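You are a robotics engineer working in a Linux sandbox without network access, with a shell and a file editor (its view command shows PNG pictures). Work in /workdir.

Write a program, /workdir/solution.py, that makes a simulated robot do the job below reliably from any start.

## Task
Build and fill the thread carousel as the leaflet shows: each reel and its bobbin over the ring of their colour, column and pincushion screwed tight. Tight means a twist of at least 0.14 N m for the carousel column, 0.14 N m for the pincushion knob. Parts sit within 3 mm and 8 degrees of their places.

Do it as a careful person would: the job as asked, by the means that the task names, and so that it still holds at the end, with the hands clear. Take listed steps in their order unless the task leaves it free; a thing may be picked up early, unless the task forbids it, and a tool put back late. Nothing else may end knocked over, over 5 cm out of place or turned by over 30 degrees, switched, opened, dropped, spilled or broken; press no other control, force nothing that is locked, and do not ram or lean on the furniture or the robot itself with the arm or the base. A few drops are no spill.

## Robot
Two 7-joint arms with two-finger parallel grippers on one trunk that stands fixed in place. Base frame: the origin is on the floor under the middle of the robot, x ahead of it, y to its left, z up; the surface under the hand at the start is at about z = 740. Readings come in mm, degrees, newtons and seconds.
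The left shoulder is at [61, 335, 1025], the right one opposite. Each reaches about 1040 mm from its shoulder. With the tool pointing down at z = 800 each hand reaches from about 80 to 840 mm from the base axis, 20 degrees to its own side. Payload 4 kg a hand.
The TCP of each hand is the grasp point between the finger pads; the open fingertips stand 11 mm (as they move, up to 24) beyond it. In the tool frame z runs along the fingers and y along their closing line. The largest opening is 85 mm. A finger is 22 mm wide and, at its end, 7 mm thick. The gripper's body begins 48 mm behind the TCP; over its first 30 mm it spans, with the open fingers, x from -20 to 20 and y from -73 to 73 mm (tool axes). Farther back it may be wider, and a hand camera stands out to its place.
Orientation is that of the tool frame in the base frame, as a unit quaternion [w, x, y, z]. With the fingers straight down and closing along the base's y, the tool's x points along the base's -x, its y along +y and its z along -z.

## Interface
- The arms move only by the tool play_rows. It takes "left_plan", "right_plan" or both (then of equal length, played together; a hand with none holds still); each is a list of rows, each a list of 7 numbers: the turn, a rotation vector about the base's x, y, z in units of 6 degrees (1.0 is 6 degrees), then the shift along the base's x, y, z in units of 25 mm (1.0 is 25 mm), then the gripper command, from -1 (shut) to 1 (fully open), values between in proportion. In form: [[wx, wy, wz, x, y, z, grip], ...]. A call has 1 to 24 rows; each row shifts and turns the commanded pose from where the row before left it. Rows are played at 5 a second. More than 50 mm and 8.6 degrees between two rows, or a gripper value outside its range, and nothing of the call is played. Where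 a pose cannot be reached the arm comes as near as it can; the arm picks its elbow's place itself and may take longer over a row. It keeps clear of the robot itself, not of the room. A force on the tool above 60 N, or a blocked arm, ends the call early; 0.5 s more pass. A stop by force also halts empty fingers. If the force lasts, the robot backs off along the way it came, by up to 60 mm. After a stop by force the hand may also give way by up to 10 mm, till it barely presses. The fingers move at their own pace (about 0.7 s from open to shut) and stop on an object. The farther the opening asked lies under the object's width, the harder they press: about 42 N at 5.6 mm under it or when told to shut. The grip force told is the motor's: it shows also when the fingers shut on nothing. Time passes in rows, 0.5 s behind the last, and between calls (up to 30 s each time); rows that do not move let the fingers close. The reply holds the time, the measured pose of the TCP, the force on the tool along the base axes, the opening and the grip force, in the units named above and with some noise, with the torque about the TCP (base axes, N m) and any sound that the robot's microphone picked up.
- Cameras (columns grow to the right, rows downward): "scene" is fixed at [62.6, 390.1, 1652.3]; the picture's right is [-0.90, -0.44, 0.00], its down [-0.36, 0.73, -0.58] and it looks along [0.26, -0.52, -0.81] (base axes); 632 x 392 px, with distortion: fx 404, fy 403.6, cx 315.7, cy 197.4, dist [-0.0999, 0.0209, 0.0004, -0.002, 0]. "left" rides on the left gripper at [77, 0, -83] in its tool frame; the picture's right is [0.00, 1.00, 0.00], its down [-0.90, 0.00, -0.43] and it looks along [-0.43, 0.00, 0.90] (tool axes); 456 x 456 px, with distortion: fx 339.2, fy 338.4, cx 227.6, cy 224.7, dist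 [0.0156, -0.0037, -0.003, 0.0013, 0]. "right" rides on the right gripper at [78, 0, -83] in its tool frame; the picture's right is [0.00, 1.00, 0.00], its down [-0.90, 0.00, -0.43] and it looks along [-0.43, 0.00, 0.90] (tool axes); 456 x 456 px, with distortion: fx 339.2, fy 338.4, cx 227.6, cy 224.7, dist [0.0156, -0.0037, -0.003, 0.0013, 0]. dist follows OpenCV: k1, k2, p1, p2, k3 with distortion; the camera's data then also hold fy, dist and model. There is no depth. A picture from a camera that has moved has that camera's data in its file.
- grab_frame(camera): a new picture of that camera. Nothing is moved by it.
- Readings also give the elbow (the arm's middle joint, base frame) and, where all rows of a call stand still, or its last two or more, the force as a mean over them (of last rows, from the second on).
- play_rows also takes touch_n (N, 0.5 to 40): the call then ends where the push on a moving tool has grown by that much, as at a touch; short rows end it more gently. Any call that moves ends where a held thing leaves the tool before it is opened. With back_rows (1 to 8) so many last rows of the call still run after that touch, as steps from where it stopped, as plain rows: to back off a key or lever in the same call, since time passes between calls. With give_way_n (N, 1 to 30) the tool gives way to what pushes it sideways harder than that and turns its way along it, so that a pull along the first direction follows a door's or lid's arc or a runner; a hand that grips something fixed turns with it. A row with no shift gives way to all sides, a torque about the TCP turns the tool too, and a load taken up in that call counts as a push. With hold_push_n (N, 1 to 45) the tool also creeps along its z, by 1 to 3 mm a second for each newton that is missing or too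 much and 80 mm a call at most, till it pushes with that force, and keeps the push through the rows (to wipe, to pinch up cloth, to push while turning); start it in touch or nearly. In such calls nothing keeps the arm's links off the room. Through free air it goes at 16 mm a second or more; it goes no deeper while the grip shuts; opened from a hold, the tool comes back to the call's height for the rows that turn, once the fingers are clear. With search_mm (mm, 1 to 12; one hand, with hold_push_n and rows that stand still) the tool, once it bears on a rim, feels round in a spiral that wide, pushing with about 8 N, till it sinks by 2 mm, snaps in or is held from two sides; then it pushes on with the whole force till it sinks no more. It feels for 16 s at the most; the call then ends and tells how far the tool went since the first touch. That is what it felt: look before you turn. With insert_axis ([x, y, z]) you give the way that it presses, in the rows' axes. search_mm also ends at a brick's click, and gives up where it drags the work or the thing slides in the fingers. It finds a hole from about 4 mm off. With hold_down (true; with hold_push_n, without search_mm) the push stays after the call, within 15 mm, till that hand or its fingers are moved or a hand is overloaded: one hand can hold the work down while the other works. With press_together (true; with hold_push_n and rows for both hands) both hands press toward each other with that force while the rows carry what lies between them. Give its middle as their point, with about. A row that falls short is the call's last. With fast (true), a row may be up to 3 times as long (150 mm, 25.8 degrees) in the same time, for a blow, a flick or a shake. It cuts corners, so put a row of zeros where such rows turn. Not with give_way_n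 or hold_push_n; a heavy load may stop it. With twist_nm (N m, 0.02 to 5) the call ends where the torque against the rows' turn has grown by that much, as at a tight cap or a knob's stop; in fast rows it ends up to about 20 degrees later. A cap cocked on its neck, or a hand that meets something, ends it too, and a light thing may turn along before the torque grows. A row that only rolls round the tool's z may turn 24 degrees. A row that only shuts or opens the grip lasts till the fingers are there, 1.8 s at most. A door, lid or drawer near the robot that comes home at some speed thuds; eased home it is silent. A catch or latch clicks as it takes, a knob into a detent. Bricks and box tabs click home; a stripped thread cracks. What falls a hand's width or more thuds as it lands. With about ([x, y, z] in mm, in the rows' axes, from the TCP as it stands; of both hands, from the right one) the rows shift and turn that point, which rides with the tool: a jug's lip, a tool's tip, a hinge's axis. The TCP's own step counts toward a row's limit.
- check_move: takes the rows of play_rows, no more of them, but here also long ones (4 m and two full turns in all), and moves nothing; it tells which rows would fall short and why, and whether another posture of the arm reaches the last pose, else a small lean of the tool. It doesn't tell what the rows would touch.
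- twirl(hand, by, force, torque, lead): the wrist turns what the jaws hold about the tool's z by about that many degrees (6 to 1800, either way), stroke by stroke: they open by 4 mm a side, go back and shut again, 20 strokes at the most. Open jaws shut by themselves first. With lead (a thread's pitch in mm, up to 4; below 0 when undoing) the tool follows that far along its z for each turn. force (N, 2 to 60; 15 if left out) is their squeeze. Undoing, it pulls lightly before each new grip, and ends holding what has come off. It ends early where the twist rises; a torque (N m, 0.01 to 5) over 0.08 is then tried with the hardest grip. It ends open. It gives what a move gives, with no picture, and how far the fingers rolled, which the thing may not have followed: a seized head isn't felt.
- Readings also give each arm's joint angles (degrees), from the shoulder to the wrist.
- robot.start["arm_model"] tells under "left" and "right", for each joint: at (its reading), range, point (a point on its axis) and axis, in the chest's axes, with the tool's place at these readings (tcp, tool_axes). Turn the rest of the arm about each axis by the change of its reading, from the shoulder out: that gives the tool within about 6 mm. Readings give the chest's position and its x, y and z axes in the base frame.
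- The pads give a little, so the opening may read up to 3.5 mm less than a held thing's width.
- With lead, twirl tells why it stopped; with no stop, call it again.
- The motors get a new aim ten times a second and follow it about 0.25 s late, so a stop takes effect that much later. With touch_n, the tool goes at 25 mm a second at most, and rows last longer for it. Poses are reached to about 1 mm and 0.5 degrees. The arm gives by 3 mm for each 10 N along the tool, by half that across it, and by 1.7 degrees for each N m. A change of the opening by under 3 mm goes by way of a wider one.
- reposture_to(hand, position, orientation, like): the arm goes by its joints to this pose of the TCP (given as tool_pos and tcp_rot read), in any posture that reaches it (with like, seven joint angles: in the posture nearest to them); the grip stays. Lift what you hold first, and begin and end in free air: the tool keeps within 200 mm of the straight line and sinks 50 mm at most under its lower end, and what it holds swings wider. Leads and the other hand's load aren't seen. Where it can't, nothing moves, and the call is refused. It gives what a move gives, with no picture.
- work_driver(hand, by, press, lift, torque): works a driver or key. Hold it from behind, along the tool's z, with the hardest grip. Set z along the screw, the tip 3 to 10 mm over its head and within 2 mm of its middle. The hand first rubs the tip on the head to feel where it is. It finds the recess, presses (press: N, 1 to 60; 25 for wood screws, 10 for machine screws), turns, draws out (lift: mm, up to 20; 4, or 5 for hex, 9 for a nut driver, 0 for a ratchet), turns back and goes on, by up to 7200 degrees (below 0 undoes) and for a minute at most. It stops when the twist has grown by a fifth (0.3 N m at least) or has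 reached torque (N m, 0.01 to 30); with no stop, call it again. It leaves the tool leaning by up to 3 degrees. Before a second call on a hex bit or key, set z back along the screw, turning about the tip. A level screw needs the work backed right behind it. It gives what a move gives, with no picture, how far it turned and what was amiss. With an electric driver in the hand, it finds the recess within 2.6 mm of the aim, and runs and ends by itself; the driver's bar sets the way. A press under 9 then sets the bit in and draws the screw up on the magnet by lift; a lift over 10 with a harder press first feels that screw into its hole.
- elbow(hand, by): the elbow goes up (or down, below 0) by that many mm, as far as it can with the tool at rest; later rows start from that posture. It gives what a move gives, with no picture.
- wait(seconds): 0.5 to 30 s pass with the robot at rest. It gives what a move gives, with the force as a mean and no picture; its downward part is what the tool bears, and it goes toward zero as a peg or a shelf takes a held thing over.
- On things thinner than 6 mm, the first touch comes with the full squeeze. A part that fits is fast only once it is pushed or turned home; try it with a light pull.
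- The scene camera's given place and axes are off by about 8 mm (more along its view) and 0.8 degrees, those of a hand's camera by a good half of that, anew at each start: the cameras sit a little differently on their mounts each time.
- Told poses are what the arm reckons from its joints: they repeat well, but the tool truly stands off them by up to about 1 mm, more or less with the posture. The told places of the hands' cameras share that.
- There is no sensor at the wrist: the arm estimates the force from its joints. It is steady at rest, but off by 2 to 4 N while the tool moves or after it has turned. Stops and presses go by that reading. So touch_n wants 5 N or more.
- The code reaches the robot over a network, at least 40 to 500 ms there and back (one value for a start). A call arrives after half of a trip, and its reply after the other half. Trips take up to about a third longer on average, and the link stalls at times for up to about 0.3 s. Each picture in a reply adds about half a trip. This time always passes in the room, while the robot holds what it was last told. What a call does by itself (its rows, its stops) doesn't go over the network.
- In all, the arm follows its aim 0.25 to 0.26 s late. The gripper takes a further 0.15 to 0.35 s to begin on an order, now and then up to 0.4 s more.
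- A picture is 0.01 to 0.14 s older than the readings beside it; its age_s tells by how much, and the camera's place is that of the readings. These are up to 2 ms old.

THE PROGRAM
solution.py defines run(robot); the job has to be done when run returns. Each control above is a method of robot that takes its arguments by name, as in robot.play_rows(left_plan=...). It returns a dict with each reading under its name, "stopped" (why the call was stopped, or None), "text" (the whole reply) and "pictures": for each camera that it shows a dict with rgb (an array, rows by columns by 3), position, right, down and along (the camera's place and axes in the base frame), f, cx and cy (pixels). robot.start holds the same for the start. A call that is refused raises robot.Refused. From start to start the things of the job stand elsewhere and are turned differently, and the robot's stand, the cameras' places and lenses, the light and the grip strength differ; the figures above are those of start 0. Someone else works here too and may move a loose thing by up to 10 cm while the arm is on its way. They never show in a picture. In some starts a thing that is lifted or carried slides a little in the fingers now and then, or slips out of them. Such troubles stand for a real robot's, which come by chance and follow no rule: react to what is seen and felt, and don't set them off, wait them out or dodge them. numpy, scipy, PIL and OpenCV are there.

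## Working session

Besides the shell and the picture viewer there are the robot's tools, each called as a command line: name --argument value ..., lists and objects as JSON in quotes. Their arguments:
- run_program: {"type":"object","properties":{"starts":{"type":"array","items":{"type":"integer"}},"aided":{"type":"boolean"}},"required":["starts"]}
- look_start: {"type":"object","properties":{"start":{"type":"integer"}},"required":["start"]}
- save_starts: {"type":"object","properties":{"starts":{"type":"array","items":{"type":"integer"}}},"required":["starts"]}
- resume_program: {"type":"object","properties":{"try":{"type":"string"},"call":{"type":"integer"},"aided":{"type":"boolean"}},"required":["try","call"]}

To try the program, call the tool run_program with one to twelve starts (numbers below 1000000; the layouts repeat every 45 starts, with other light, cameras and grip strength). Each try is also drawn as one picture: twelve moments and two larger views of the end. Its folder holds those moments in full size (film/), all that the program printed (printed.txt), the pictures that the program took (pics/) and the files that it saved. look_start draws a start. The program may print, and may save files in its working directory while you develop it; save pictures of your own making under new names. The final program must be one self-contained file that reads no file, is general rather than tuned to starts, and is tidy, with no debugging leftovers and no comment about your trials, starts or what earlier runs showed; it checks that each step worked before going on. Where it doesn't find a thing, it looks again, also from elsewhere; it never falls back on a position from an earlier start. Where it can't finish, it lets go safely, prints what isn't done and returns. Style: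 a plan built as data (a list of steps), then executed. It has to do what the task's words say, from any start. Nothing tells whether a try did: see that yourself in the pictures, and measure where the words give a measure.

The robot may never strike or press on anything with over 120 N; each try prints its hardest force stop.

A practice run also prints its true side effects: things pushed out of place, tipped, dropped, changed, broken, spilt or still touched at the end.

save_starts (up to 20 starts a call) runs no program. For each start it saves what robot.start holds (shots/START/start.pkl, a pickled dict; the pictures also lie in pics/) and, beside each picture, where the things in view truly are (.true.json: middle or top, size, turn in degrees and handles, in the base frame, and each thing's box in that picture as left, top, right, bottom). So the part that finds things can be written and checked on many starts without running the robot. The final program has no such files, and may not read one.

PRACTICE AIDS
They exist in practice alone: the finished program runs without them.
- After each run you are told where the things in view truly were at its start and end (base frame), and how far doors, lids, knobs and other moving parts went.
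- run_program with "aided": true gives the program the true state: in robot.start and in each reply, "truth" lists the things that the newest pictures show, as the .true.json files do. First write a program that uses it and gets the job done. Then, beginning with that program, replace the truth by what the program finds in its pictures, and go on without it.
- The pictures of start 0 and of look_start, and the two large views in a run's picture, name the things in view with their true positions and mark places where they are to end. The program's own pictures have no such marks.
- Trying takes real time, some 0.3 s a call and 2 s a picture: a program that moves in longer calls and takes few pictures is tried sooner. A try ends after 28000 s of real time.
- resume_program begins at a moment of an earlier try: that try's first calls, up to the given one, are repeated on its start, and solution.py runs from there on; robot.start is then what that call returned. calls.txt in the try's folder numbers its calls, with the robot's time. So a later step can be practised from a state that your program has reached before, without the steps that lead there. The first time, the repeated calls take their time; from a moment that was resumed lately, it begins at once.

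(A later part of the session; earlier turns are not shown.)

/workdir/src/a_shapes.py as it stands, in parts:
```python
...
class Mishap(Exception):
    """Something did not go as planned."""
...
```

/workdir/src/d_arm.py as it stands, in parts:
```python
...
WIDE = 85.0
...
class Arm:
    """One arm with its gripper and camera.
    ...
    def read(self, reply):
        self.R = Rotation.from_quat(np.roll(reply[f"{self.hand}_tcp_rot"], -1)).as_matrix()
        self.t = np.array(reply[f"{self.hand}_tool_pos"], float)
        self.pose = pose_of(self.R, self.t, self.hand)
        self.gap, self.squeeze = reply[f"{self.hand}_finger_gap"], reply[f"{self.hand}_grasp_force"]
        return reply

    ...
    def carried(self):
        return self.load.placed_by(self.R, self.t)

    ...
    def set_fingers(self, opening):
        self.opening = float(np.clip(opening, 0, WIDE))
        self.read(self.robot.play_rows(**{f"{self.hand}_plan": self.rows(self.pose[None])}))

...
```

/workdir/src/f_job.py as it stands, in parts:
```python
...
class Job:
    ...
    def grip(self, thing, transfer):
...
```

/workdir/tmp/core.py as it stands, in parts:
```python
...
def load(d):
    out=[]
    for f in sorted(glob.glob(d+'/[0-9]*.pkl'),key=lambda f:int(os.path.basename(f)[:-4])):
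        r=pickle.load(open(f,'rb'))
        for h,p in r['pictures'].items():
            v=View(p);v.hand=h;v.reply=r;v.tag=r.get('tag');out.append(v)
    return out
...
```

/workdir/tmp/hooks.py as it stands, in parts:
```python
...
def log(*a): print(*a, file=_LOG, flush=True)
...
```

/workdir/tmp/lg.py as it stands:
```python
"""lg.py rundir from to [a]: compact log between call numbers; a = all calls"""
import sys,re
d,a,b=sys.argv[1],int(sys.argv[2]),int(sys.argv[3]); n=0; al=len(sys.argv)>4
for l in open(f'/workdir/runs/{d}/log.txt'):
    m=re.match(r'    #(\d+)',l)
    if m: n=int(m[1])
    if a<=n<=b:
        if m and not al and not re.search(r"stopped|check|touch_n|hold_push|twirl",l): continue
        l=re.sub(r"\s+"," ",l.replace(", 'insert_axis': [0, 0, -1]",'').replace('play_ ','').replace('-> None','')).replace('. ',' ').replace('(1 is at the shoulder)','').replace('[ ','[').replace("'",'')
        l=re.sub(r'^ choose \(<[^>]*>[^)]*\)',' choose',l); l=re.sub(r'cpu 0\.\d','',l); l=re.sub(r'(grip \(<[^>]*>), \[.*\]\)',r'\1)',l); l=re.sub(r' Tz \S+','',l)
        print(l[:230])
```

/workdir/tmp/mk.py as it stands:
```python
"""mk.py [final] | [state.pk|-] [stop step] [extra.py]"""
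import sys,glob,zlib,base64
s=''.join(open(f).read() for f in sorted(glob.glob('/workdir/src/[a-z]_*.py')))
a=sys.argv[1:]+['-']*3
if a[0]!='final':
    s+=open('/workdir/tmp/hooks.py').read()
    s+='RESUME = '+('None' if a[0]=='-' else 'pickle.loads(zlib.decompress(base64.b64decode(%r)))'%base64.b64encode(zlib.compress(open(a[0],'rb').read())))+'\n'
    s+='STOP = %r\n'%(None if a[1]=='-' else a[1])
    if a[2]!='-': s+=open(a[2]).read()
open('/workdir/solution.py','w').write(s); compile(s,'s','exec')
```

```bash
cd /workdir; grep -h -B2 -A2 "held thing left" runs/023_*/log.txt | cut -c1-200
```

```text
    #465 981s play_ l  n1 [692.0, 100.1, 867.1] F [0.6, 0.0, 2.6] Tz -0.11 g 20.0 42.4  
  grip (<green bobbin [693.8  97.3 837.8] tilt 2.8 s 0.95>, [left cost 1.3 pick [692.6 100.3 866.4  -7.4  -3.6 -44.9] 0.1 place [690.7 100.1 861.1  -4.9  -4.9 -45. ] 0.1]) -> None <green bobbin [-0.7 
    #466 982s play_ l {'touch_n': 14} n5 [692.3, 100.8, 869.4] F [-1.2, -0.7, -1.2] Tz 0.05 g 5.2 2.1 stopped in row 3 (left hand): the held thing left the tool 
    #467 983s play_ l  n1 [692.2, 100.7, 869.5] F [-1.3, -0.8, -1.3] Tz 0.03 g 5.2 1.8  
    #468 985s play_ l  n1 [692.2, 100.7, 869.7] F [-1.4, -0.5, -1.6] Tz 0.04 g 28.0 0.1  
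--
  check_load ((v50, v53)) -> None <washer [ 0.5  0.  24. ] tilt 179.9 s 1.12>[ -0.1  -0.  -57.3] ERR [ 0.2 -0.8  0.3] tilt 0/0 cpu 0.2
  follow_carousel ((v50, v53), washer) -> True <foot [630.2  93.  740. ] tilt 0.0 s 1.08>[ 0. -0.] spin -3.5 cpu 0.1
    #54 121s play_ l  n4 [629.1, 92.7, 861.4] F [-0.2, -1.0, -0.3] Tz -0.12 g 17.9 0.2 stopped in row 4 (left hand): the held thing left the tool 
  ! insert (left, washer, [0. 0. 0.]) Mishap('the washer slipped out of the fingers')
    #55 122s play_ l  n1 [629.0, 92.9, 861.3] F [0.1, -1.0, 0.2] Tz -0.18 g 17.9 0.1  
--
  grip (<column [598.  157.5 747.8] tilt 0.0 s 0.90>, [left cost 0.2 pick [598.  157.5 834.5   0.    0.    0. ] 0.0 place [581.8 -62.9 882.7   0.   -0.    0. ] 0.1]) -> None <column [ 0.7  0.  87.1] t
    #97 193s play_ l {'touch_n': 14} n5 [597.3, 157.3, 855.2] F [2.3, -0.3, -1.7] Tz -0.06 g 25.9 22.2  
    #99 195s play_ l  n8 [586.0, 1.8, 921.9] F [0.2, -0.6, 0.6] Tz 0.1 g 13.1 0.1 stopped in row 7 (left hand): the held thing left the tool 
    #100 196s play_ l  n1 [587.1, 5.2, 920.9] F [3.1, 0.1, -0.4] Tz 0.03 g 13.1 0.0  
    #101 198s play_ l  n1 [587.1, 5.1, 920.9] F [3.1, 0.2, -0.3] Tz 0.02 g 35.2 0.0  
--
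  grip (<knob [632.5 -61.4 740. ] tilt 0.0 s 1.00>, [right cost 0.2 pick [632.5 -61.4 769.5   0.   -0.   60. ] 0.0 place [498.   34.8 932.1   0.   -0.   60. ] 0.0]) -> None <knob [-0.3  0.  30. ] tilt
    #500 1098s play_ r {'touch_n': 14} n5 [632.6, -61.5, 791.8] F [1.1, 2.1, 1.7] Tz 0.01 g 26.9 0.9  
    #501 1099s play_ r  n1 [632.6, -61.6, 792.0] F [1.6, 1.8, -0.1] Tz 0.01 g 26.5 0.2 stopped in row 1 (right hand): the held thing left the tool 
    #502 1100s play_ r  n1 [632.6, -61.6, 791.9] F [1.9, 1.9, -0.3] Tz 0.0 g 48.3 0.0  
    #503 1102s play_ r  n5 [633.0, -62.0, 832.1] F [1.9, 0.8, -0.4] Tz -0.08 g 48.3 0.0  
--
    #572 1511s play_ r  n1 [412.3, -212.4, 776.4] F [0.5, -0.4, 0.9] Tz -0.13 g 17.3 17.8  
  grip (<thimble [ 417.6 -243.5  759.2] tilt 95.6 s 0.87>, [right cost 12.8 pick [ 411.2 -212.8  776.2  -54.4  -11.5  101.9] 2.0 place [525.7 230.2 778.1  34.6  20.  120. ] 1.8]) -> None <thimble [-3.
    #573 1513s play_ r {'touch_n': 14} n5 [412.1, -212.6, 796.3] F [0.8, 0.4, -3.6] Tz -0.11 g 12.9 0.0 stopped in row 5 (right hand): the held thing left the tool 
    #574 1514s play_ r  n1 [412.1, -212.6, 796.3] F [0.9, 0.3, -3.4] Tz -0.1 g 12.9 0.1  
    #575 1516s play_ r  n1 [412.1, -212.6, 796.3] F [1.1, 0.4, -3.5] Tz -0.12 g 26.9 0.1  
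--
  grip (<large tier [443.3 415.4 748.6] tilt 0.0 s 1.12>, [left cost 0.2 pick [443.3 415.4 788.9   0.   -0.   -0. ] 0.0 place [606.6 126.2 804.9   0.   -0.    0. ] 0.0]) -> None <large tier [-0.4  0. 
    #76 156s play_ l {'touch_n': 14} n5 [443.6, 415.4, 808.8] F [0.3, 0.7, -1.5] Tz -0.13 g 17.7 0.0  
    #77 157s play_ l  n1 [443.5, 415.4, 808.4] F [0.2, 0.9, -1.1] Tz -0.12 g 17.7 0.1 stopped in row 1 (left hand): the held thing left the tool 
    #78 159s play_ l  n1 [443.5, 415.3, 808.4] F [0.3, 0.9, -1.0] Tz -0.11 g 39.5 0.1  
    #79 160s play_ l  n5 [443.4, 415.0, 848.8] F [0.7, 1.4, -0.3] Tz -0.17 g 39.5 0.1  
--
  grip (<peg [ 659.6 -154.3  748.6] tilt 0.1 s 1.15>, [right cost 2.0 pick [ 659.1 -155.4  830.2   12.1   -6.9   60. ] 0.3 place [614.  187.  849.2   9.9  -9.9  45. ] 0.9]) -> None <peg [-18.6   0.   
    #206 516s play_ r {'touch_n': 14} n5 [659.9, -156.5, 851.4] F [-0.1, 0.3, -1.6] Tz -0.05 g 5.5 40.5  
    #208 519s play_ r  n23 [658.6, -156.5, 993.7] F [-1.1, -0.4, 1.0] Tz -0.03 g 0.0 34.7 stopped in row 7 (right hand): the held thing left the tool 
    #209 520s play_ r  n1 [659.4, -156.4, 992.8] F [-1.2, 0.7, -0.5] Tz -0.02 g 0.0 34.2  
    #210 522s play_ r  n1 [659.4, -156.4, 992.8] F [-1.3, 1.0, -0.2] Tz -0.06 g 14.1 0.0  
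```

```bash
cd /workdir; cat > tmp/drop.py <<'E'

# ======== fault injection (development only)
DROP_P = %s
_rng = np.random.default_rng()
_plan = {'left': None}
_grip0, _play0, _carry0 = Job.grip, Arm.play, Job.carry_out
def _grip1(job, thing, transfer):
    _grip0(job, thing, transfer)
    _plan['left'] = int(_rng.uniform(6, 42)) if _plan.pop('armed', False) else None
Job.grip = _grip1
def _play1(arm, way, **opt):
    k = _plan['left']
    if not arm.load or k is None or 'hold_push_n' in opt or opt.get('touch_n') in (5, 6):
        if opt.get('touch_n') in (5, 6): _plan['left'] = None
        return _play0(arm, way, **opt)
    if k >= len(way):
        _plan['left'] -= len(way); return _play0(arm, way, **opt)
    _plan['left'] = None
    if k > 20: _play0(arm, way[:k - 20]); way = way[k - 20:]; k = 20
    rows = arm.rows(way[:k + 3])
    for r in rows[k:]: r[6] = min(2 * (arm.load.shape.grip[0] + 6) / WIDE - 1, 1)
    arm.read(arm.robot.play_rows(**{arm.hand + '_plan': rows}))
    log('  DROP', arm.load, arm.carried.middle)
    arm.set_fingers(arm.opening)
    raise Mishap(f"the {arm.load} was dropped for the test")
Arm.play = _play1
def _carry1(job, step, thing):
    if step.base not in job.mounted or step.kind == 'small tier' and 'yellow peg' not in job.mounted: return
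    _plan['armed'] = _rng.random() < DROP_P.get(step.kind, 0.5)
    try: _carry0(job, step, thing)
    except Mishap as e: log('FAILED', e); print('FAILED', e)
Job.carry_out = _carry1
E
cat > tmp/mkdrop.sh <<'E'
# mkdrop.sh "dict" stop [state]
cd /workdir; python3 -c "import sys; open('tmp/x_drop.py','w').write(open('tmp/drop.py').read().replace('%s',sys.argv[1]))" "$1"; python3 tmp/mk.py "${3:--}" "$2" tmp/x_drop.py
E
sh tmp/mkdrop.sh "{'washer':1,'large tier':1,'column':1,'peg':0.7}" "red peg"; rm -rf tmp/src_024; cp -r src tmp/src_024
```

```text
(no output)
```

run_program --starts '[245,241]' --aided true

```text
start 245: the program ran to its end; ended at 698 s after 317 calls; force stops 0; side effects: none; picture: runs/024_start245/film.png
truly, at the start (base frame, mm): carousel foot middle [606.0, 125.0, 774.0], turned -78.0 degrees; nylon bearing washer middle [424.0, -197.0, 751.0], turned 77.0 degrees; large carousel tier middle [444.0, 415.0, 764.0], turned -95.0 degrees; small carousel tier middle [704.0, 484.0, 764.0], turned -118.0 degrees; wooden reel peg middle [659.0, -33.0, 791.0], turned -90.0 degrees; cotton reel middle [440.0, 74.0, 767.0], turned 84.0 degrees; steel bobbin middle [628.0, -94.0, 755.0], turned -173.0 degrees; wooden reel peg middle [659.0, -93.0, 791.0], turned -90.0 degrees; cotton reel middle [560.0, -244.0, 776.0], turned 11.0 degrees; steel bobbin middle [558.0, -160.0, 755.0], turned 140.0 degrees; wooden reel peg middle [659.0, -153.0, 791.0], turned -90.0 degrees; cotton reel middle [726.0, -259.0, 767.0], turned -35.0 degrees; steel bobbin middle [750.0, -170.0, 746.0], turned -150.0 degrees; wooden reel peg middle [659.0, -213.0, 791.0], turned -90.0 degrees; cotton reel middle [745.0, 14.0, 767.0], turned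 152.0 degrees; steel bobbin middle [514.0, -224.0, 755.0], turned 14.0 degrees
truly, at the end (base frame, mm): carousel foot middle [606.0, 125.0, 774.0], turned -78.0 degrees; large carousel tier middle [606.0, 125.0, 780.0], turned -96.0 degrees; small carousel tier middle [704.0, 484.0, 764.0], turned -118.0 degrees; wooden reel peg middle [597.0, 63.0, 810.0], turned -88.0 degrees; cotton reel middle [440.0, 74.0, 767.0], turned 84.0 degrees; steel bobbin middle [628.0, -94.0, 755.0], turned -173.0 degrees; wooden reel peg middle [667.0, 118.0, 810.0], turned 73.0 degrees; cotton reel middle [560.0, -244.0, 776.0], turned 11.0 degrees; steel bobbin middle [558.0, -160.0, 755.0], turned 140.0 degrees; wooden reel peg middle [659.0, -153.0, 791.0], turned -90.0 degrees; cotton reel middle [726.0, -259.0, 767.0], turned -35.0 degrees; steel bobbin middle [750.0, -170.0, 746.0], turned -150.0 degrees; wooden reel peg middle [659.0, -213.0, 791.0], turned -90.0 degrees; cotton reel middle [745.0, 14.0, 767.0], turned 152.0 degrees; steel bobbin middle [514.0, -224.0, 755.0], turned 14.0 degrees; china thimble middle [409.0, -300.0, 752.0], turned -69.0 degrees
washer: the washer was dropped for the test
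column: the column was dropped for the test
blue peg: the peg was dropped for the test
blue peg: the fingers missed the peg

start 241: the program ran to its end; ended at 526 s after 228 calls; force stops 0; side effects: none; picture: runs/024_start241/film.png
truly, at the start (base frame, mm): carousel foot middle [438.0, 41.0, 774.0], turned 93.0 degrees; nylon bearing washer middle [240.0, -345.0, 749.0], turned -88.0 degrees; large carousel tier middle [316.0, 355.0, 764.0], turned 140.0 degrees; small carousel tier middle [256.0, 146.0, 765.0], turned -40.0 degrees; wooden reel peg middle [509.0, -133.0, 791.0], turned -90.0 degrees; cotton reel middle [276.0, -269.0, 776.0], turned 178.0 degrees; steel bobbin middle [302.0, -387.0, 746.0], turned -135.0 degrees; wooden reel peg middle [509.0, -193.0, 791.0], turned -90.0 degrees; cotton reel middle [603.0, 15.0, 767.0], turned -47.0 degrees; steel bobbin middle [395.0, -355.0, 751.0], turned -131.0 degrees; wooden reel peg middle [509.0, -253.0, 791.0], turned -90.0 degrees; cotton reel middle [434.0, -227.0, 776.0], turned 52.0 degrees; steel bobbin middle [216.0, -274.0, 746.0], turned -63.0 degrees; wooden reel peg middle [509.0, -313.0, 791.0], turned -90.0 degrees; cotton reel middle [362.0, -439.0, 767.0], turned -85.0 degrees; steel bobbin middle [576.0, -271.0, 746.0], turned 110.0 degrees
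truly, at the end (base frame, mm): carousel foot middle [439.0, 41.0, 774.0], turned 92.0 degrees; large carousel tier middle [439.0, 41.0, 780.0], turned 138.0 degrees; small carousel tier middle [256.0, 146.0, 765.0], turned -40.0 degrees; wooden reel peg middle [393.0, 83.0, 810.0], turned 30.0 degrees; cotton reel middle [343.0, -289.0, 776.0], turned 162.0 degrees; steel bobbin middle [302.0, -387.0, 746.0], turned -135.0 degrees; wooden reel peg middle [398.0, -5.0, 810.0], turned -90.0 degrees; cotton reel middle [603.0, 15.0, 767.0], turned -47.0 degrees; steel bobbin middle [395.0, -355.0, 751.0], turned -131.0 degrees; wooden reel peg middle [509.0, -253.0, 791.0], turned -90.0 degrees; cotton reel middle [434.0, -227.0, 776.0], turned 52.0 degrees; steel bobbin middle [216.0, -274.0, 746.0], turned -63.0 degrees; wooden reel peg middle [509.0, -313.0, 791.0], turned -90.0 degrees; cotton reel middle [362.0, -439.0, 767.0], turned -85.0 degrees; steel bobbin middle [576.0, -271.0, 746.0], turned 110.0 degrees; china thimble middle [327.0, 17.0, 752.0], turned 118.0 degrees
washer: there is no way for the left hand to [ 235. -340.  815.]
washer: there is no way for the left hand to [ 238. -339.  815.]
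washer: the washer was dropped for the test
green peg: the peg was dropped for the test
```

```bash
cd /workdir; python3 tmp/lg.py 024_start241 0 110 | cut -c1-210; python3 tmp/t15.py runs/024_start245 runs/024_start241
```

```text
<rack [509.4 -223.2 748.9] tilt 0.0 s 0.98> 
<peg [507.9 -132.6 748.4] tilt 0.4 s 1.01> 
<peg [508.7 -193.2 749.2] tilt 0.2 s 1.07> 
<peg [508.8 -252.9 749.5] tilt 0.1 s 1.02> 
<peg [508.1 -312.9 748.7] tilt 0.3 s 0.93> 
<foot [438.1 40.5 740 ] tilt 0.0 s 1.08> 
<large tier [316 355.7 748.9] tilt 0.0 s 1.17> 
<small tier [256.6 146.3 748.9] tilt 0.0 s 1.07> 
<column [497.2 245.6 748.9] tilt 0.0 s 0.86> 
<green reel [433.6 -226.9 749.6] tilt 0.0 s 1.07> 
<blue reel [361.2 -439 740 ] tilt 0.0 s 1.02> 
<red reel [275.3 -269.2 749.6] tilt 0.0 s 1.10> 
<yellow reel [603.1 14.8 740 ] tilt 0.0 s 1.00> 
<knob [522 342.7 748.9] tilt 0.0 s 1.13> 
<green bobbin [214.7 -274.3 740 ] tilt 0.0 s 0.72> 
<blue bobbin [574.8 -271.7 740 ] tilt 0.0 s 0.89> 
<red bobbin [301.4 -386.7 740 ] tilt 0.0 s 0.86> 
<yellow bobbin [394.4 -351.8 746 ] tilt 37.2 s 0.82> 
<washer [239.5 -344.5 746.1] tilt 21.9 s 0.93> 
<thimble [514.8 -421.2 740 ] tilt 0.0 s 0.88> 
<thimble [327.3 16.8 740 ] tilt 0.0 s 0.71> 
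<thimble [223.2 -49.4 740 ] tilt 0.0 s 0.67> 
== washer after call 36 at 59s 
 choose -> ([left cost 4.2 pick [240.7 -341.9 769.8 -7.4 7.3 12.8] 1.1 place [411.4 207.1 777.2 -0 12.5 0 ] 0.2], False) cpu 2.0 
 #37 check [left hand would fall short: row 12, 13, 14 (row 12: the arm would meet the other arm; short by 63.0 mm and 5.0 degrees; another posture of the arm reaches the last pose)] 
 #38 check [left hand would fall short: row 12, 13, 14 (row 12: the arm would meet the other arm; short by 33.0 mm and 2.0 degrees; another posture of the arm reaches the last pose)] 
 recover (<washer [239.5 -344.5 746.1] tilt 21.9 s 0.93>)  
 choose -> ([left cost 4.2 pick [240.7 -341.9 769.8 -7.4 7.3 12.8] 1.1 place [411.4 207.1 777.2 -0 12.5 0 ] 0.2], False) cpu 1.9 
 #39 check [left hand would fall short: row 12, 13, 14 (row 12: the arm would meet the other arm; short by 62.0 mm and 7.0 degrees; another posture of the arm reaches the last pose)] 
 #40 check [left hand would fall short: row 12, 13, 14 (row 12: the arm would meet the other arm; short by 32.0 mm and 3.0 degrees; another posture of the arm reaches the last pose)] 
 recover (<washer [239.5 -344.5 746.1] tilt 21.9 s 0.93>)  
 choose -> ([left cost 4.2 pick [240.7 -341.9 769.8 -7.4 7.3 12.8] 1.1 place [411.4 207.1 777.2 -0 12.5 0 ] 0.2], False) cpu 2.0 
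 update (<washer [241.7 -344.6 745.9] tilt 22.8 s 1.13>, washer, (v43), 18) ERR [0.8 0.4 -1 ] tilt 23/24  
 choose -> ([left cost 4.9 pick [238.7 -342.8 770.1 -7.3 6.5 11.9] 1.4 place [327.4 -146.4 781.4 -5 -0 -90 ] 0.2], False) cpu 1.4 
 update (<washer [241.4 -345 746.9] tilt 23.9 s 1.11>, washer, (v43, v46), 5) ERR [0.5 -0 0.1] tilt 24/24  
 choose -> ([left cost 4.2 pick [241.8 -342.4 770.6 -7.4 5.2 13.4] 1.1 place [411.4 207.1 777.2 -0 12.5 0 ] 0.2], False) cpu 1.4 
 #49 112s l {touch_n: 7} n4 [241.2, -342.0, 770.6] F [1.0, 0.1, -0.3] g 39.6 0.0 
 grip (<washer [241.4 -345 746.9] tilt 23.9 s 1.11>) <washer [2.4 0 24.2] tilt 149.9 s 1.11>  
 #51 114s l {touch_n: 14} n5 [241.2, -342.4, 791.8] F [-0.8, -0.7, -1.3] g 31.5 42.1 
 DROP washer [323.7 -68.8 829.7] 
 recover (<washer [324.3 -69 827.5] tilt 21.0 s 1.11>)  
 search (<washer [305.2 -124.5 749.6] tilt 0.0 s 1.18>, washer)  
 choose -> ([left cost 0.5 pick [305.2 -124.5 773.9 -0 0 -0 ] 0.2 place [438.1 40.5 784.3 0 -0 -0 ] 0.1], True)  
 update (<washer [305.5 -125.5 749.6] tilt 0.0 s 1.17>, washer, (v71), 18) ERR [0.5 -0.5 0.9] tilt 0/0  
 choose -> ([left cost 0.4 pick [305.5 -125.5 773.9 0 0 -75 ] 0.1 place [438.1 40.5 784.3 0 -0 -60 ] 0.1], True)  
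 update (<washer [305.6 -125.5 749.6] tilt 0.0 s 1.25>, washer, (v71, v74), 5) ERR [0.6 -0.5 0.9] tilt 0/0  
 choose -> ([left cost 0.4 pick [305.6 -125.5 773.9 -0 -0 -75 ] 0.0 place [438.1 40.5 784.3 0 -0 -75 ] 0.1], True)  
 #77 160s l {touch_n: 7} n3 [305.3, -125.5, 773.5] F [0.3, 0.1, -0.5] g 40.5 0.1 
 grip (<washer [305.6 -125.5 749.6] tilt 0.0 s 1.25>) <washer [-0.1 -0 24.1] tilt 179.7 s 1.25>  
 #79 163s l {touch_n: 14} n5 [306.1, -124.9, 793.5] F [0.5, -0.5, -2.7] g 31.5 41.7 
 check_load ((v82, v85)) <washer [-0.1 -0 24.1] tilt 179.7 s 1.25>[0.3 0 -57.3] ERR [0.6 -0.7 0.1] tilt 0/0  
 follow_carousel ((v82, v85), washer) -> True <foot [439.2 40.3 740 ] tilt 0.0 s 1.08>[0 0.] spin 0.4  
 #87 173s l {touch_n: 6} n15 [439.2, 40.5, 784.8] F [-0.2, -0.1, 0.1] g 31.5 41.9 stopped in row 15 (left hand): TOUCH 
 insert (left, washer, [0 0 0.]) -> True off [0.1 -0.1 0.7]  
 follow_carousel ((v90), washer) -> True <foot [438.9 40.5 740 ] tilt 0.0 s 1.08>[0 0.] spin 0.3  
 is_seated (left, <washer [439.3 40.8 759.9] tilt 0.3 s 1.10>, washer) -> True ERR [0.3 -0.2 0.2] tilt 0/0  
== large tier after call 90 at 176s 
 choose -> ([left cost 0.8 pick [318.2 354.5 789 3.5 6.1 -30 ] 0.4 place [439.5 38.1 804.7 6.8 1.8 -75 ] 0.1], True)  
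 follow_carousel ((v94, v97), large tier) -> True <foot [439 40.3 740 ] tilt 0.0 s 1.08>[0 0.] spin 0.1  
 update (<large tier [316.3 355.3 748.9] tilt 0.0 s 1.11>, large tier, (v100), 18) ERR [0.3 0.3 -0.4] tilt 0/0 cpu 1.5 
 choose -> ([left cost 0.7 pick [318.5 356.5 789 -3.5 6.1 30 ] 0.1 place [441.2 41.6 804.7 -3.5 6.1 30 ] 0.3], True)  
 update (<large tier [316.3 355.1 748.9] tilt 0.0 s 1.18>, large tier, (v100, v103), 5) ERR [0.3 0.1 -0.4] tilt 0/0 cpu 2.2 
 choose -> ([left cost 0.5 pick [318.5 356.4 789 -3.5 6 30 ] 0.1 place [441.2 41.6 804.7 -3.5 6.1 30 ] 0.2], True)  
 #106 198s l {touch_n: 7} n5 [319.0, 356.9, 788.9] F [1.0, 0.4, 1.3] g 39.9 0.1 
 grip (<large tier [316.3 355.1 748.9] tilt 0.0 s 1.18>) <large tier [1.6 -0 40.3] tilt 173.2 s 1.18>  
 #108 200s l {touch_n: 14} n5 [319.1, 356.7, 809.7] F [-1.0, 0.7, -4.9] g 32.1 42.0 
 check_load ((v111)) <large tier [1.6 -0 40.3] tilt 173.2 s 1.18>[-6.8 0 -56.9] ERR [-0.3 0.2 0.2] tilt 0/1  
runs/024_start245 22
runs/024_start241 22
```

View /workdir/tmp/a.png

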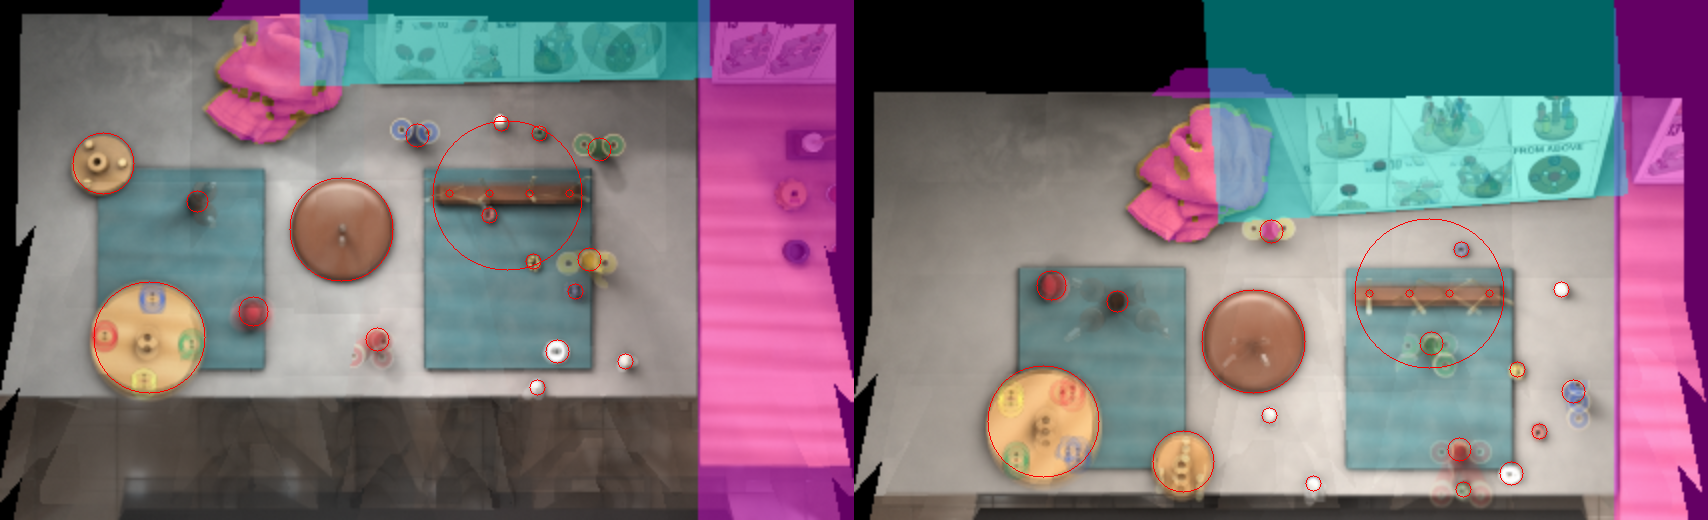

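```bash
cd /workdir; python3 tmp/lg.py 024_start245 95 320 | grep -v "^ choose.*True) *$" | cut -c1-210 | tail -75; for d in runs/024_start245 runs/024_start241 runs/023_start211; do grep -o -E "^  [a-z_]+ .*cpu [0-9.]+" $d/log.txt | awk '{s[$1]+=$NF} END{for(k in s) printf "%s %.0f; ",k,s[k]; print ""}'; done
```

```text
 grip (<column [645.8 345.5 748.1] tilt 0.0 s 0.87>) <column [-0.4 0 86.4] tilt 179.9 s 0.87>  
 #125 215s l {touch_n: 14} n5 [646.4, 344.8, 854.0] F [-0.5, -0.8, -2.3] g 25.3 37.8 
 check_load ((v128, v131)) <column [-0.4 0 86.4] tilt 179.9 s 0.87>[-0.1 -0 -57.3]  
 follow_carousel ((v128, v131), column) -> True <foot [605.2 125.8 740 ] tilt 0.0 s 1.15>[0 -0.] spin -95.4  
 DROP column [605.1 125.3 895.6] 
 ! insert (left, column, [0 0 0.]) Mishap(the column was dropped for the test) 
 recover (<column [604.9 125 836.5] tilt 0.3 s 0.87>)  
 search (<column [606.1 125.7 801.2] tilt 0.1 s 0.93>, column) cpu 39.4 
 update (<column [606.4 127.3 796.1] tilt 0.8 s 0.71>, column, (v148), 18) cpu 1.0 
 update (<column [606.1 127.1 796.1] tilt 0.4 s 0.67>, column, (v148, v151), 5) cpu 5.6 
 #154 295s l {touch_n: 7} n13 [605.6, 127.7, 882.4] F [-0.3, -1.3, 0.0] g 34.9 0.0 
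 grip (<column [606.1 127.1 796.1] tilt 0.4 s 0.67>) <column [-0 -0 86.4] tilt 179.9 s 0.67>  
 #156 360s twirl l {by: 1800, force: 25, torque: 0.28, lead: 1.25} n0 [606.3, 125.1, 880.1] F [-0.9, 2.1, 0.2] g 38.1 0.0 [fingers rolled: 860.0, strokes: 6] 
 #157 426s twirl l {by: 1800, force: 25, torque: 0.28, lead: 1.25} n0 [606.4, 125.3, 878.0] F [0.2, -1.9, -1.3] g 38.1 0.1 the twist at the wrist rose to the torque asked for [fingers rolled: 568.0, strokes: 6]
 #158 438s twirl l {by: 1800, force: 25, torque: 0.28, lead: 1.25} n0 [606.4, 125.1, 878.1] F [-0.4, -1.6, -1.3] g 38.4 0.1 the twist at the wrist rose to the torque asked for [fingers rolled: 1.0, strokes: 2] 
 screw (left, column) -> True  
 follow_carousel ((v161), column) -> True <foot [604.7 125.9 740 ] tilt 0.0 s 1.15>[0 -0.] spin -95.5  
 is_seated (left, <column [605.4 125.7 796 ] tilt 0.1 s 0.76>, column) -> True  
== green peg after call 161 at 442s 
 update (<peg [657.9 -35 747.6] tilt 0.6 s 0.99>, green peg, (v166), 18) ERR [-0.8 -1.6 -1.4] tilt 1/0  
 update (<peg [658.1 -34.9 747.7] tilt 0.4 s 1.06>, green peg, (v166, v169), 5) ERR [-0.8 -1.6 -1.3] tilt 0/0  
 #172 459s r {touch_n: 7} n7 [658.3, -35.0, 828.5] F [-0.6, -1.0, -1.8] g 14.4 0.1 
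 grip (<peg [658.1 -34.9 747.7] tilt 0.4 s 1.06>) <peg [0.4 -0 81 ] tilt 179.9 s 1.06>  
 #174 462s r {touch_n: 14} n5 [658.9, -34.7, 849.2] F [-0.5, 1.2, -1.9] g 5.8 35.2 
 follow_carousel ((v177, v180), green peg) -> True <large tier [605.4 125.2 764.5] tilt 0.2 s 1.00>[-0 0.1] spin -95.4  
 #182 472s r {touch_n: 6} n7 [599.8, 63.4, 856.9] F [2.7, -0.2, 0.3] g 5.8 35.0 stopped in row 7 (right hand): TOUCH 
 #183 475s r {hold_push_n: 8} n10 [600.4, 63.3, 856.4] F [2.0, 0.9, 8.2] g 5.8 34.8 
 insert (right, green peg, [0 0 0.]) -> False off [2.1 0.3 7.3]  
 follow_carousel ((v187, v190), green peg) -> True <large tier [605.9 125.8 764.5] tilt 0.2 s 1.00>[-0 0.1] spin -95.8  
 #192 486s r {touch_n: 6} n7 [600.0, 63.1, 857.0] F [0.6, 2.3, 0.2] g 5.8 35.1 stopped in row 7 (right hand): TOUCH 
 #193 489s r {hold_push_n: 8} n10 [600.5, 63.4, 856.2] F [-0.1, 3.0, 7.9] g 5.8 35.1 
 insert (right, green peg, [0 0 0.]) -> False off [1.4 0.2 7.1]  
 follow_carousel ((v197, v200), green peg) -> True <large tier [606.1 125.5 764.5] tilt 0.2 s 1.00>[-0 0.1] spin -95.9  
 #202 500s r {touch_n: 6} n7 [601.6, 64.5, 856.6] F [-0.3, -1.2, 0.7] g 5.8 35.0 stopped in row 7 (right hand): TOUCH 
 #203 503s r {hold_push_n: 8} n10 [601.7, 64.4, 856.1] F [-0.6, -2.6, 8.7] g 5.8 35.3 
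 insert (right, green peg, [1.3 0 0 ]) -> False off [3.3 1.3 7 ]  
 follow_carousel ((v207, v210), green peg) -> True <large tier [606.1 125.4 764.5] tilt 0.2 s 1.00>[-0 0.1] spin -96.0  
 #212 514s r {touch_n: 6} n7 [601.2, 63.6, 857.0] F [1.4, -1.5, 0.1] g 5.8 35.8 stopped in row 7 (right hand): TOUCH 
 #213 517s r {hold_push_n: 8} n10 [601.5, 63.7, 856.4] F [0.1, -2.9, 7.4] g 5.8 35.3 
 insert (right, green peg, [0.7 1.1 0 ]) -> False off [2.9 0.9 7.3]  
 check_load ((v217, v220)) <peg [0.4 -0 81 ] tilt 179.9 s 1.06>[0.1 0 -57.3] ERR [-1.2 -1.6 -2 ] tilt 0/1  
 follow_carousel ((v217, v220), green peg) -> True <large tier [606.1 125.6 764.5] tilt 0.2 s 1.00>[-0 0.1] spin -95.7  
 #222 528s r {touch_n: 6} n7 [599.3, 64.7, 856.9] F [-0.9, -2.3, 1.2] g 5.8 35.4 stopped in row 6 (right hand): TOUCH 
 #223 530s r {hold_push_n: 8} n10 [599.7, 64.8, 856.4] F [0.4, -2.0, 7.9] g 5.8 35.0 
 insert (right, green peg, [-0.6 1.1 0 ]) -> False off [0.8 2.1 7.3]  
 follow_carousel ((v227, v230), green peg) -> True <large tier [606.2 125.3 764.5] tilt 0.2 s 1.00>[-0 0.1] spin -95.9  
 #232 541s r {touch_n: 6} n7 [598.4, 63.6, 846.6] F [0.5, -2.4, 1.9] g 5.8 35.7 
 insert (right, green peg, [-1.3 0 0 ]) -> True off [-0.8 -0.1 -2.5]  
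 follow_carousel ((v235), green peg) -> True <large tier [606.2 125.2 764.5] tilt 0.2 s 1.00>[-0 0.1] spin -96.4  
 is_seated (right, <peg [599.3 63.6 768.1] tilt 0.2 s 0.82>, green peg) -> True ERR [0.4 -0.4 0.1] tilt 0/0  
== blue peg after call 235 at 544s 
 update (<peg [658.1 -92.4 748.5] tilt 0.7 s 0.71>, blue peg, (v241), 18) ERR [-0.4 0.5 -0.5] tilt 1/0  
 update (<peg [658.7 -90.9 748.1] tilt 1.1 s 0.88>, blue peg, (v241, v244), 5) ERR [-0 1.4 -0.9] tilt 1/0  
 #247 572s l {touch_n: 7} n7 [656.8, -87.8, 832.3] F [-1.2, 0.7, 0.6] g 14.1 0.1 
 grip (<peg [658.7 -90.9 748.1] tilt 1.1 s 0.88>) <peg [-15.6 0 83.2] tilt 165.9 s 0.88>  
 #249 575s l {touch_n: 14} n5 [656.6, -87.8, 853.3] F [-0.3, -0.4, -2.2] g 5.8 35.4 
 DROP peg [668.5 118.6 853.5] 
 recover (<peg [668.4 118.5 811.4] tilt 0.2 s 0.88>)  
 search (<peg [699 95.1 743 ] tilt 90.0 s 0.95>, blue peg) cpu 2.4 
 follow_carousel ((v268, v272), blue peg) -> True <large tier [606.4 125.6 764.5] tilt 0.2 s 1.00>[-0 0.1] spin -96.2  
 update (<peg [698 95.3 743 ] tilt 90.0 s 0.92>, blue peg, (v275), 18) ERR [-1.4 0.3 -0 ] tilt 90/90  
 update (<peg [699 95.3 743 ] tilt 90.0 s 1.00>, blue peg, (v275, v279), 5) ERR [-0.3 0.3 -0 ] tilt 90/90 cpu 2.4 
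 #282 636s l {touch_n: 7} n3 [699.3, 174.6, 765.5] F [0.9, 1.0, -0.4] g 14.4 0.1 
 ! grip (<peg [699 95.3 743 ] tilt 90.0 s 1.00>) Mishap(the fingers missed the peg) 
 recover (<peg [699 95.3 743 ] tilt 90.0 s 1.00>)  
 follow_carousel ((v292, v296), blue peg) -> True <large tier [606.4 125.4 764.5] tilt 0.2 s 1.00>[-0 0.1] spin -96.4  
 update (<peg [707.3 94.8 743 ] tilt 90.0 s 0.97>, blue peg, (v299), 18) ERR [-0.7 -0.2 -0 ] tilt 90/90  
 update (<peg [707.5 94.6 743 ] tilt 90.0 s 1.06>, blue peg, (v299, v303), 5) ERR [-0.7 -0.4 -0 ] tilt 90/90 cpu 2.5 
 #306 680s l {touch_n: 7} n3 [709.3, 177.1, 765.5] F [0.1, -0.5, -0.4] g 13.4 0.1 
 grip (<peg [707.5 94.6 743 ] tilt 90.0 s 1.06>) <peg [82.4 0 22.8] tilt 90.2 s 1.06>  
 #308 683s l {touch_n: 14} n5 [709.3, 177.1, 785.3] F [-1.8, -1.9, -1.7] g 5.1 35.3 
 #314 696s l {touch_n: 6} n7 [667.6, 140.8, 848.5] F [-1.1, 0.3, 4.5] g 5.1 35.5 
 insert (left, blue peg, [0 0 0.]) -> True off [-0.7 -0.1 -2 ]  
 follow_carousel ((v317), blue peg) -> True <large tier [604.7 123.2 764.5] tilt 0.2 s 1.00>[-0 0.1] spin -96.4  
 is_seated (left, <peg [666.3 116.3 768 ] tilt 0.4 s 0.94>, blue peg) -> True ERR [-0.4 -1.7 -0 ] tilt 0/0 cpu 1.0 
insert 0; choose 6; follow_carousel 8; is_seated 3; check_load 1; recover 0; screw 0; search 44; grip 0; update 18; 
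insert 0; catch_thread 0; choose 20; follow_carousel 4; is_seated 4; check_load 0; recover 0; screw 0; search 4; grip 0; update 10; 
insert 0; catch_thread 0; review 5; choose 25; follow_carousel 54; is_seated 25; check_load 4; recover 0; screw 1; search 1; grip 0; update 27; 
```

```bash
cd /workdir; python3 tmp/lg.py 024_start245 276 290 a | cut -c1-230;  python3 tmp/lg.py 024_start245 303 318 a | cut -c1-230; python3 tmp/v.py runs/024_start245 279 303 317
```

```text
 #276 626s l n1 [704.4, 135.2, 833.7] F [-0.6, -2.1, -1.1] g 14.4 0.0 
 #278 629s l n11 [699.3, 174.7, 791.8] F [0.5, -0.5, -1.4] g 14.4 0.0 
 update (<peg [699 95.3 743 ] tilt 90.0 s 1.00>, blue peg, (v275, v279), 5) ERR [-0.3 0.3 -0 ] tilt 90/90 cpu 2.4 
 choose -> ([left cost 37.2 pick [700.3 174.1 765 -0 0 -91 ] 21.2 place [668 140.9 846.8 -90 0 90 ] 5.9], True)  
 #280 633s l n1 [699.4, 174.6, 792.3] F [0.7, -0.7, -1.0] g 14.4 0.0 
 #281 634s l n2 [701.0, 173.6, 777.6] F [-0.2, -1.5, 0.5] g 14.4 0.2 
 #282 636s l {touch_n: 7} n3 [699.3, 174.6, 765.5] F [0.9, 1.0, -0.4] g 14.4 0.1 
 #283 637s l n1 [700.2, 174.0, 768.7] F [1.4, 0.2, 3.7] g 0.0 31.0 
 ! grip (<peg [699 95.3 743 ] tilt 90.0 s 1.00>) Mishap(the fingers missed the peg) 
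 #284 638s l n1 [700.2, 174.0, 768.7] F [1.4, 0.1, 3.7] g 0.0 30.7 
 #285 640s l n1 [700.3, 174.1, 769.2] F [1.4, -0.6, 0.0] g 14.1 0.1 
 #286 641s l n5 [699.8, 174.5, 805.6] F [0.8, 0.8, -1.4] g 14.1 0.1 
 #287 646s l n19 [330.4, 502.4, 1040.2] F [1.0, 0.1, -0.7] g 14.1 0.0 
 #288 647s repos l n0 [330.2, 502.8, 1040.2] F [0.5, -0.5, -1.3] g 14.1 0.0 
 recover (<peg [699 95.3 743 ] tilt 90.0 s 1.00>)  
 choose -> ([left cost 37.6 pick [700.3 174.1 765 -0 0 -91 ] 21.6 place [668 140.9 846.8 -90 0 90 ] 5.9], True)  
 #290 653s l n21 [673.7, 122.2, 839.9] F [0.4, 1.7, -0.1] g 14.1 0.2 
 #304 677s l n1 [709.1, 177.3, 791.7] F [1.1, 0.2, -0.7] g 13.4 0.0 
 #305 678s l n2 [709.0, 177.5, 777.9] F [1.1, 1.0, 0.6] g 13.4 0.0 
 #306 680s l {touch_n: 7} n3 [709.3, 177.1, 765.5] F [0.1, -0.5, -0.4] g 13.4 0.1 
 #307 681s l n1 [709.3, 177.0, 765.5] F [-0.1, -0.5, 0.2] g 5.1 35.8 
 grip (<peg [707.5 94.6 743 ] tilt 90.0 s 1.06>) <peg [82.4 0 22.8] tilt 90.2 s 1.06>  
 #308 683s l {touch_n: 14} n5 [709.3, 177.1, 785.3] F [-1.8, -1.9, -1.7] g 5.1 35.3 
 #310 688s l n24 [687.8, 157.6, 876.0] F [-0.4, 0.7, -0.9] g 5.1 35.6 
 #311 692s l n17 [667.7, 138.8, 875.9] F [2.9, 0.4, -1.0] g 5.1 36.0 
 #313 694s l n1 [668.6, 141.6, 873.3] F [3.1, 0.3, -0.3] g 5.1 36.0 
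 #314 696s l {touch_n: 6} n7 [667.6, 140.8, 848.5] F [-1.1, 0.3, 4.5] g 5.1 35.5 
 insert (left, blue peg, [0 0 0.]) -> True off [-0.7 -0.1 -2 ]  
 #315 697s l n1 [667.5, 140.7, 847.3] F [-0.6, -0.4, 0.5] g 14.1 0.0 
 #316 698s l n3 [667.5, 141.0, 872.0] F [-1.2, -1.0, -1.9] g 14.1 0.1 
 follow_carousel ((v317), blue peg) -> True <large tier [604.7 123.2 764.5] tilt 0.2 s 1.00>[-0 0.1] spin -96.4  
 is_seated (left, <peg [666.3 116.3 768 ] tilt 0.4 s 0.94>, blue peg) -> True ERR [-0.4 -1.7 -0 ] tilt 0/0 cpu 1.0 
```

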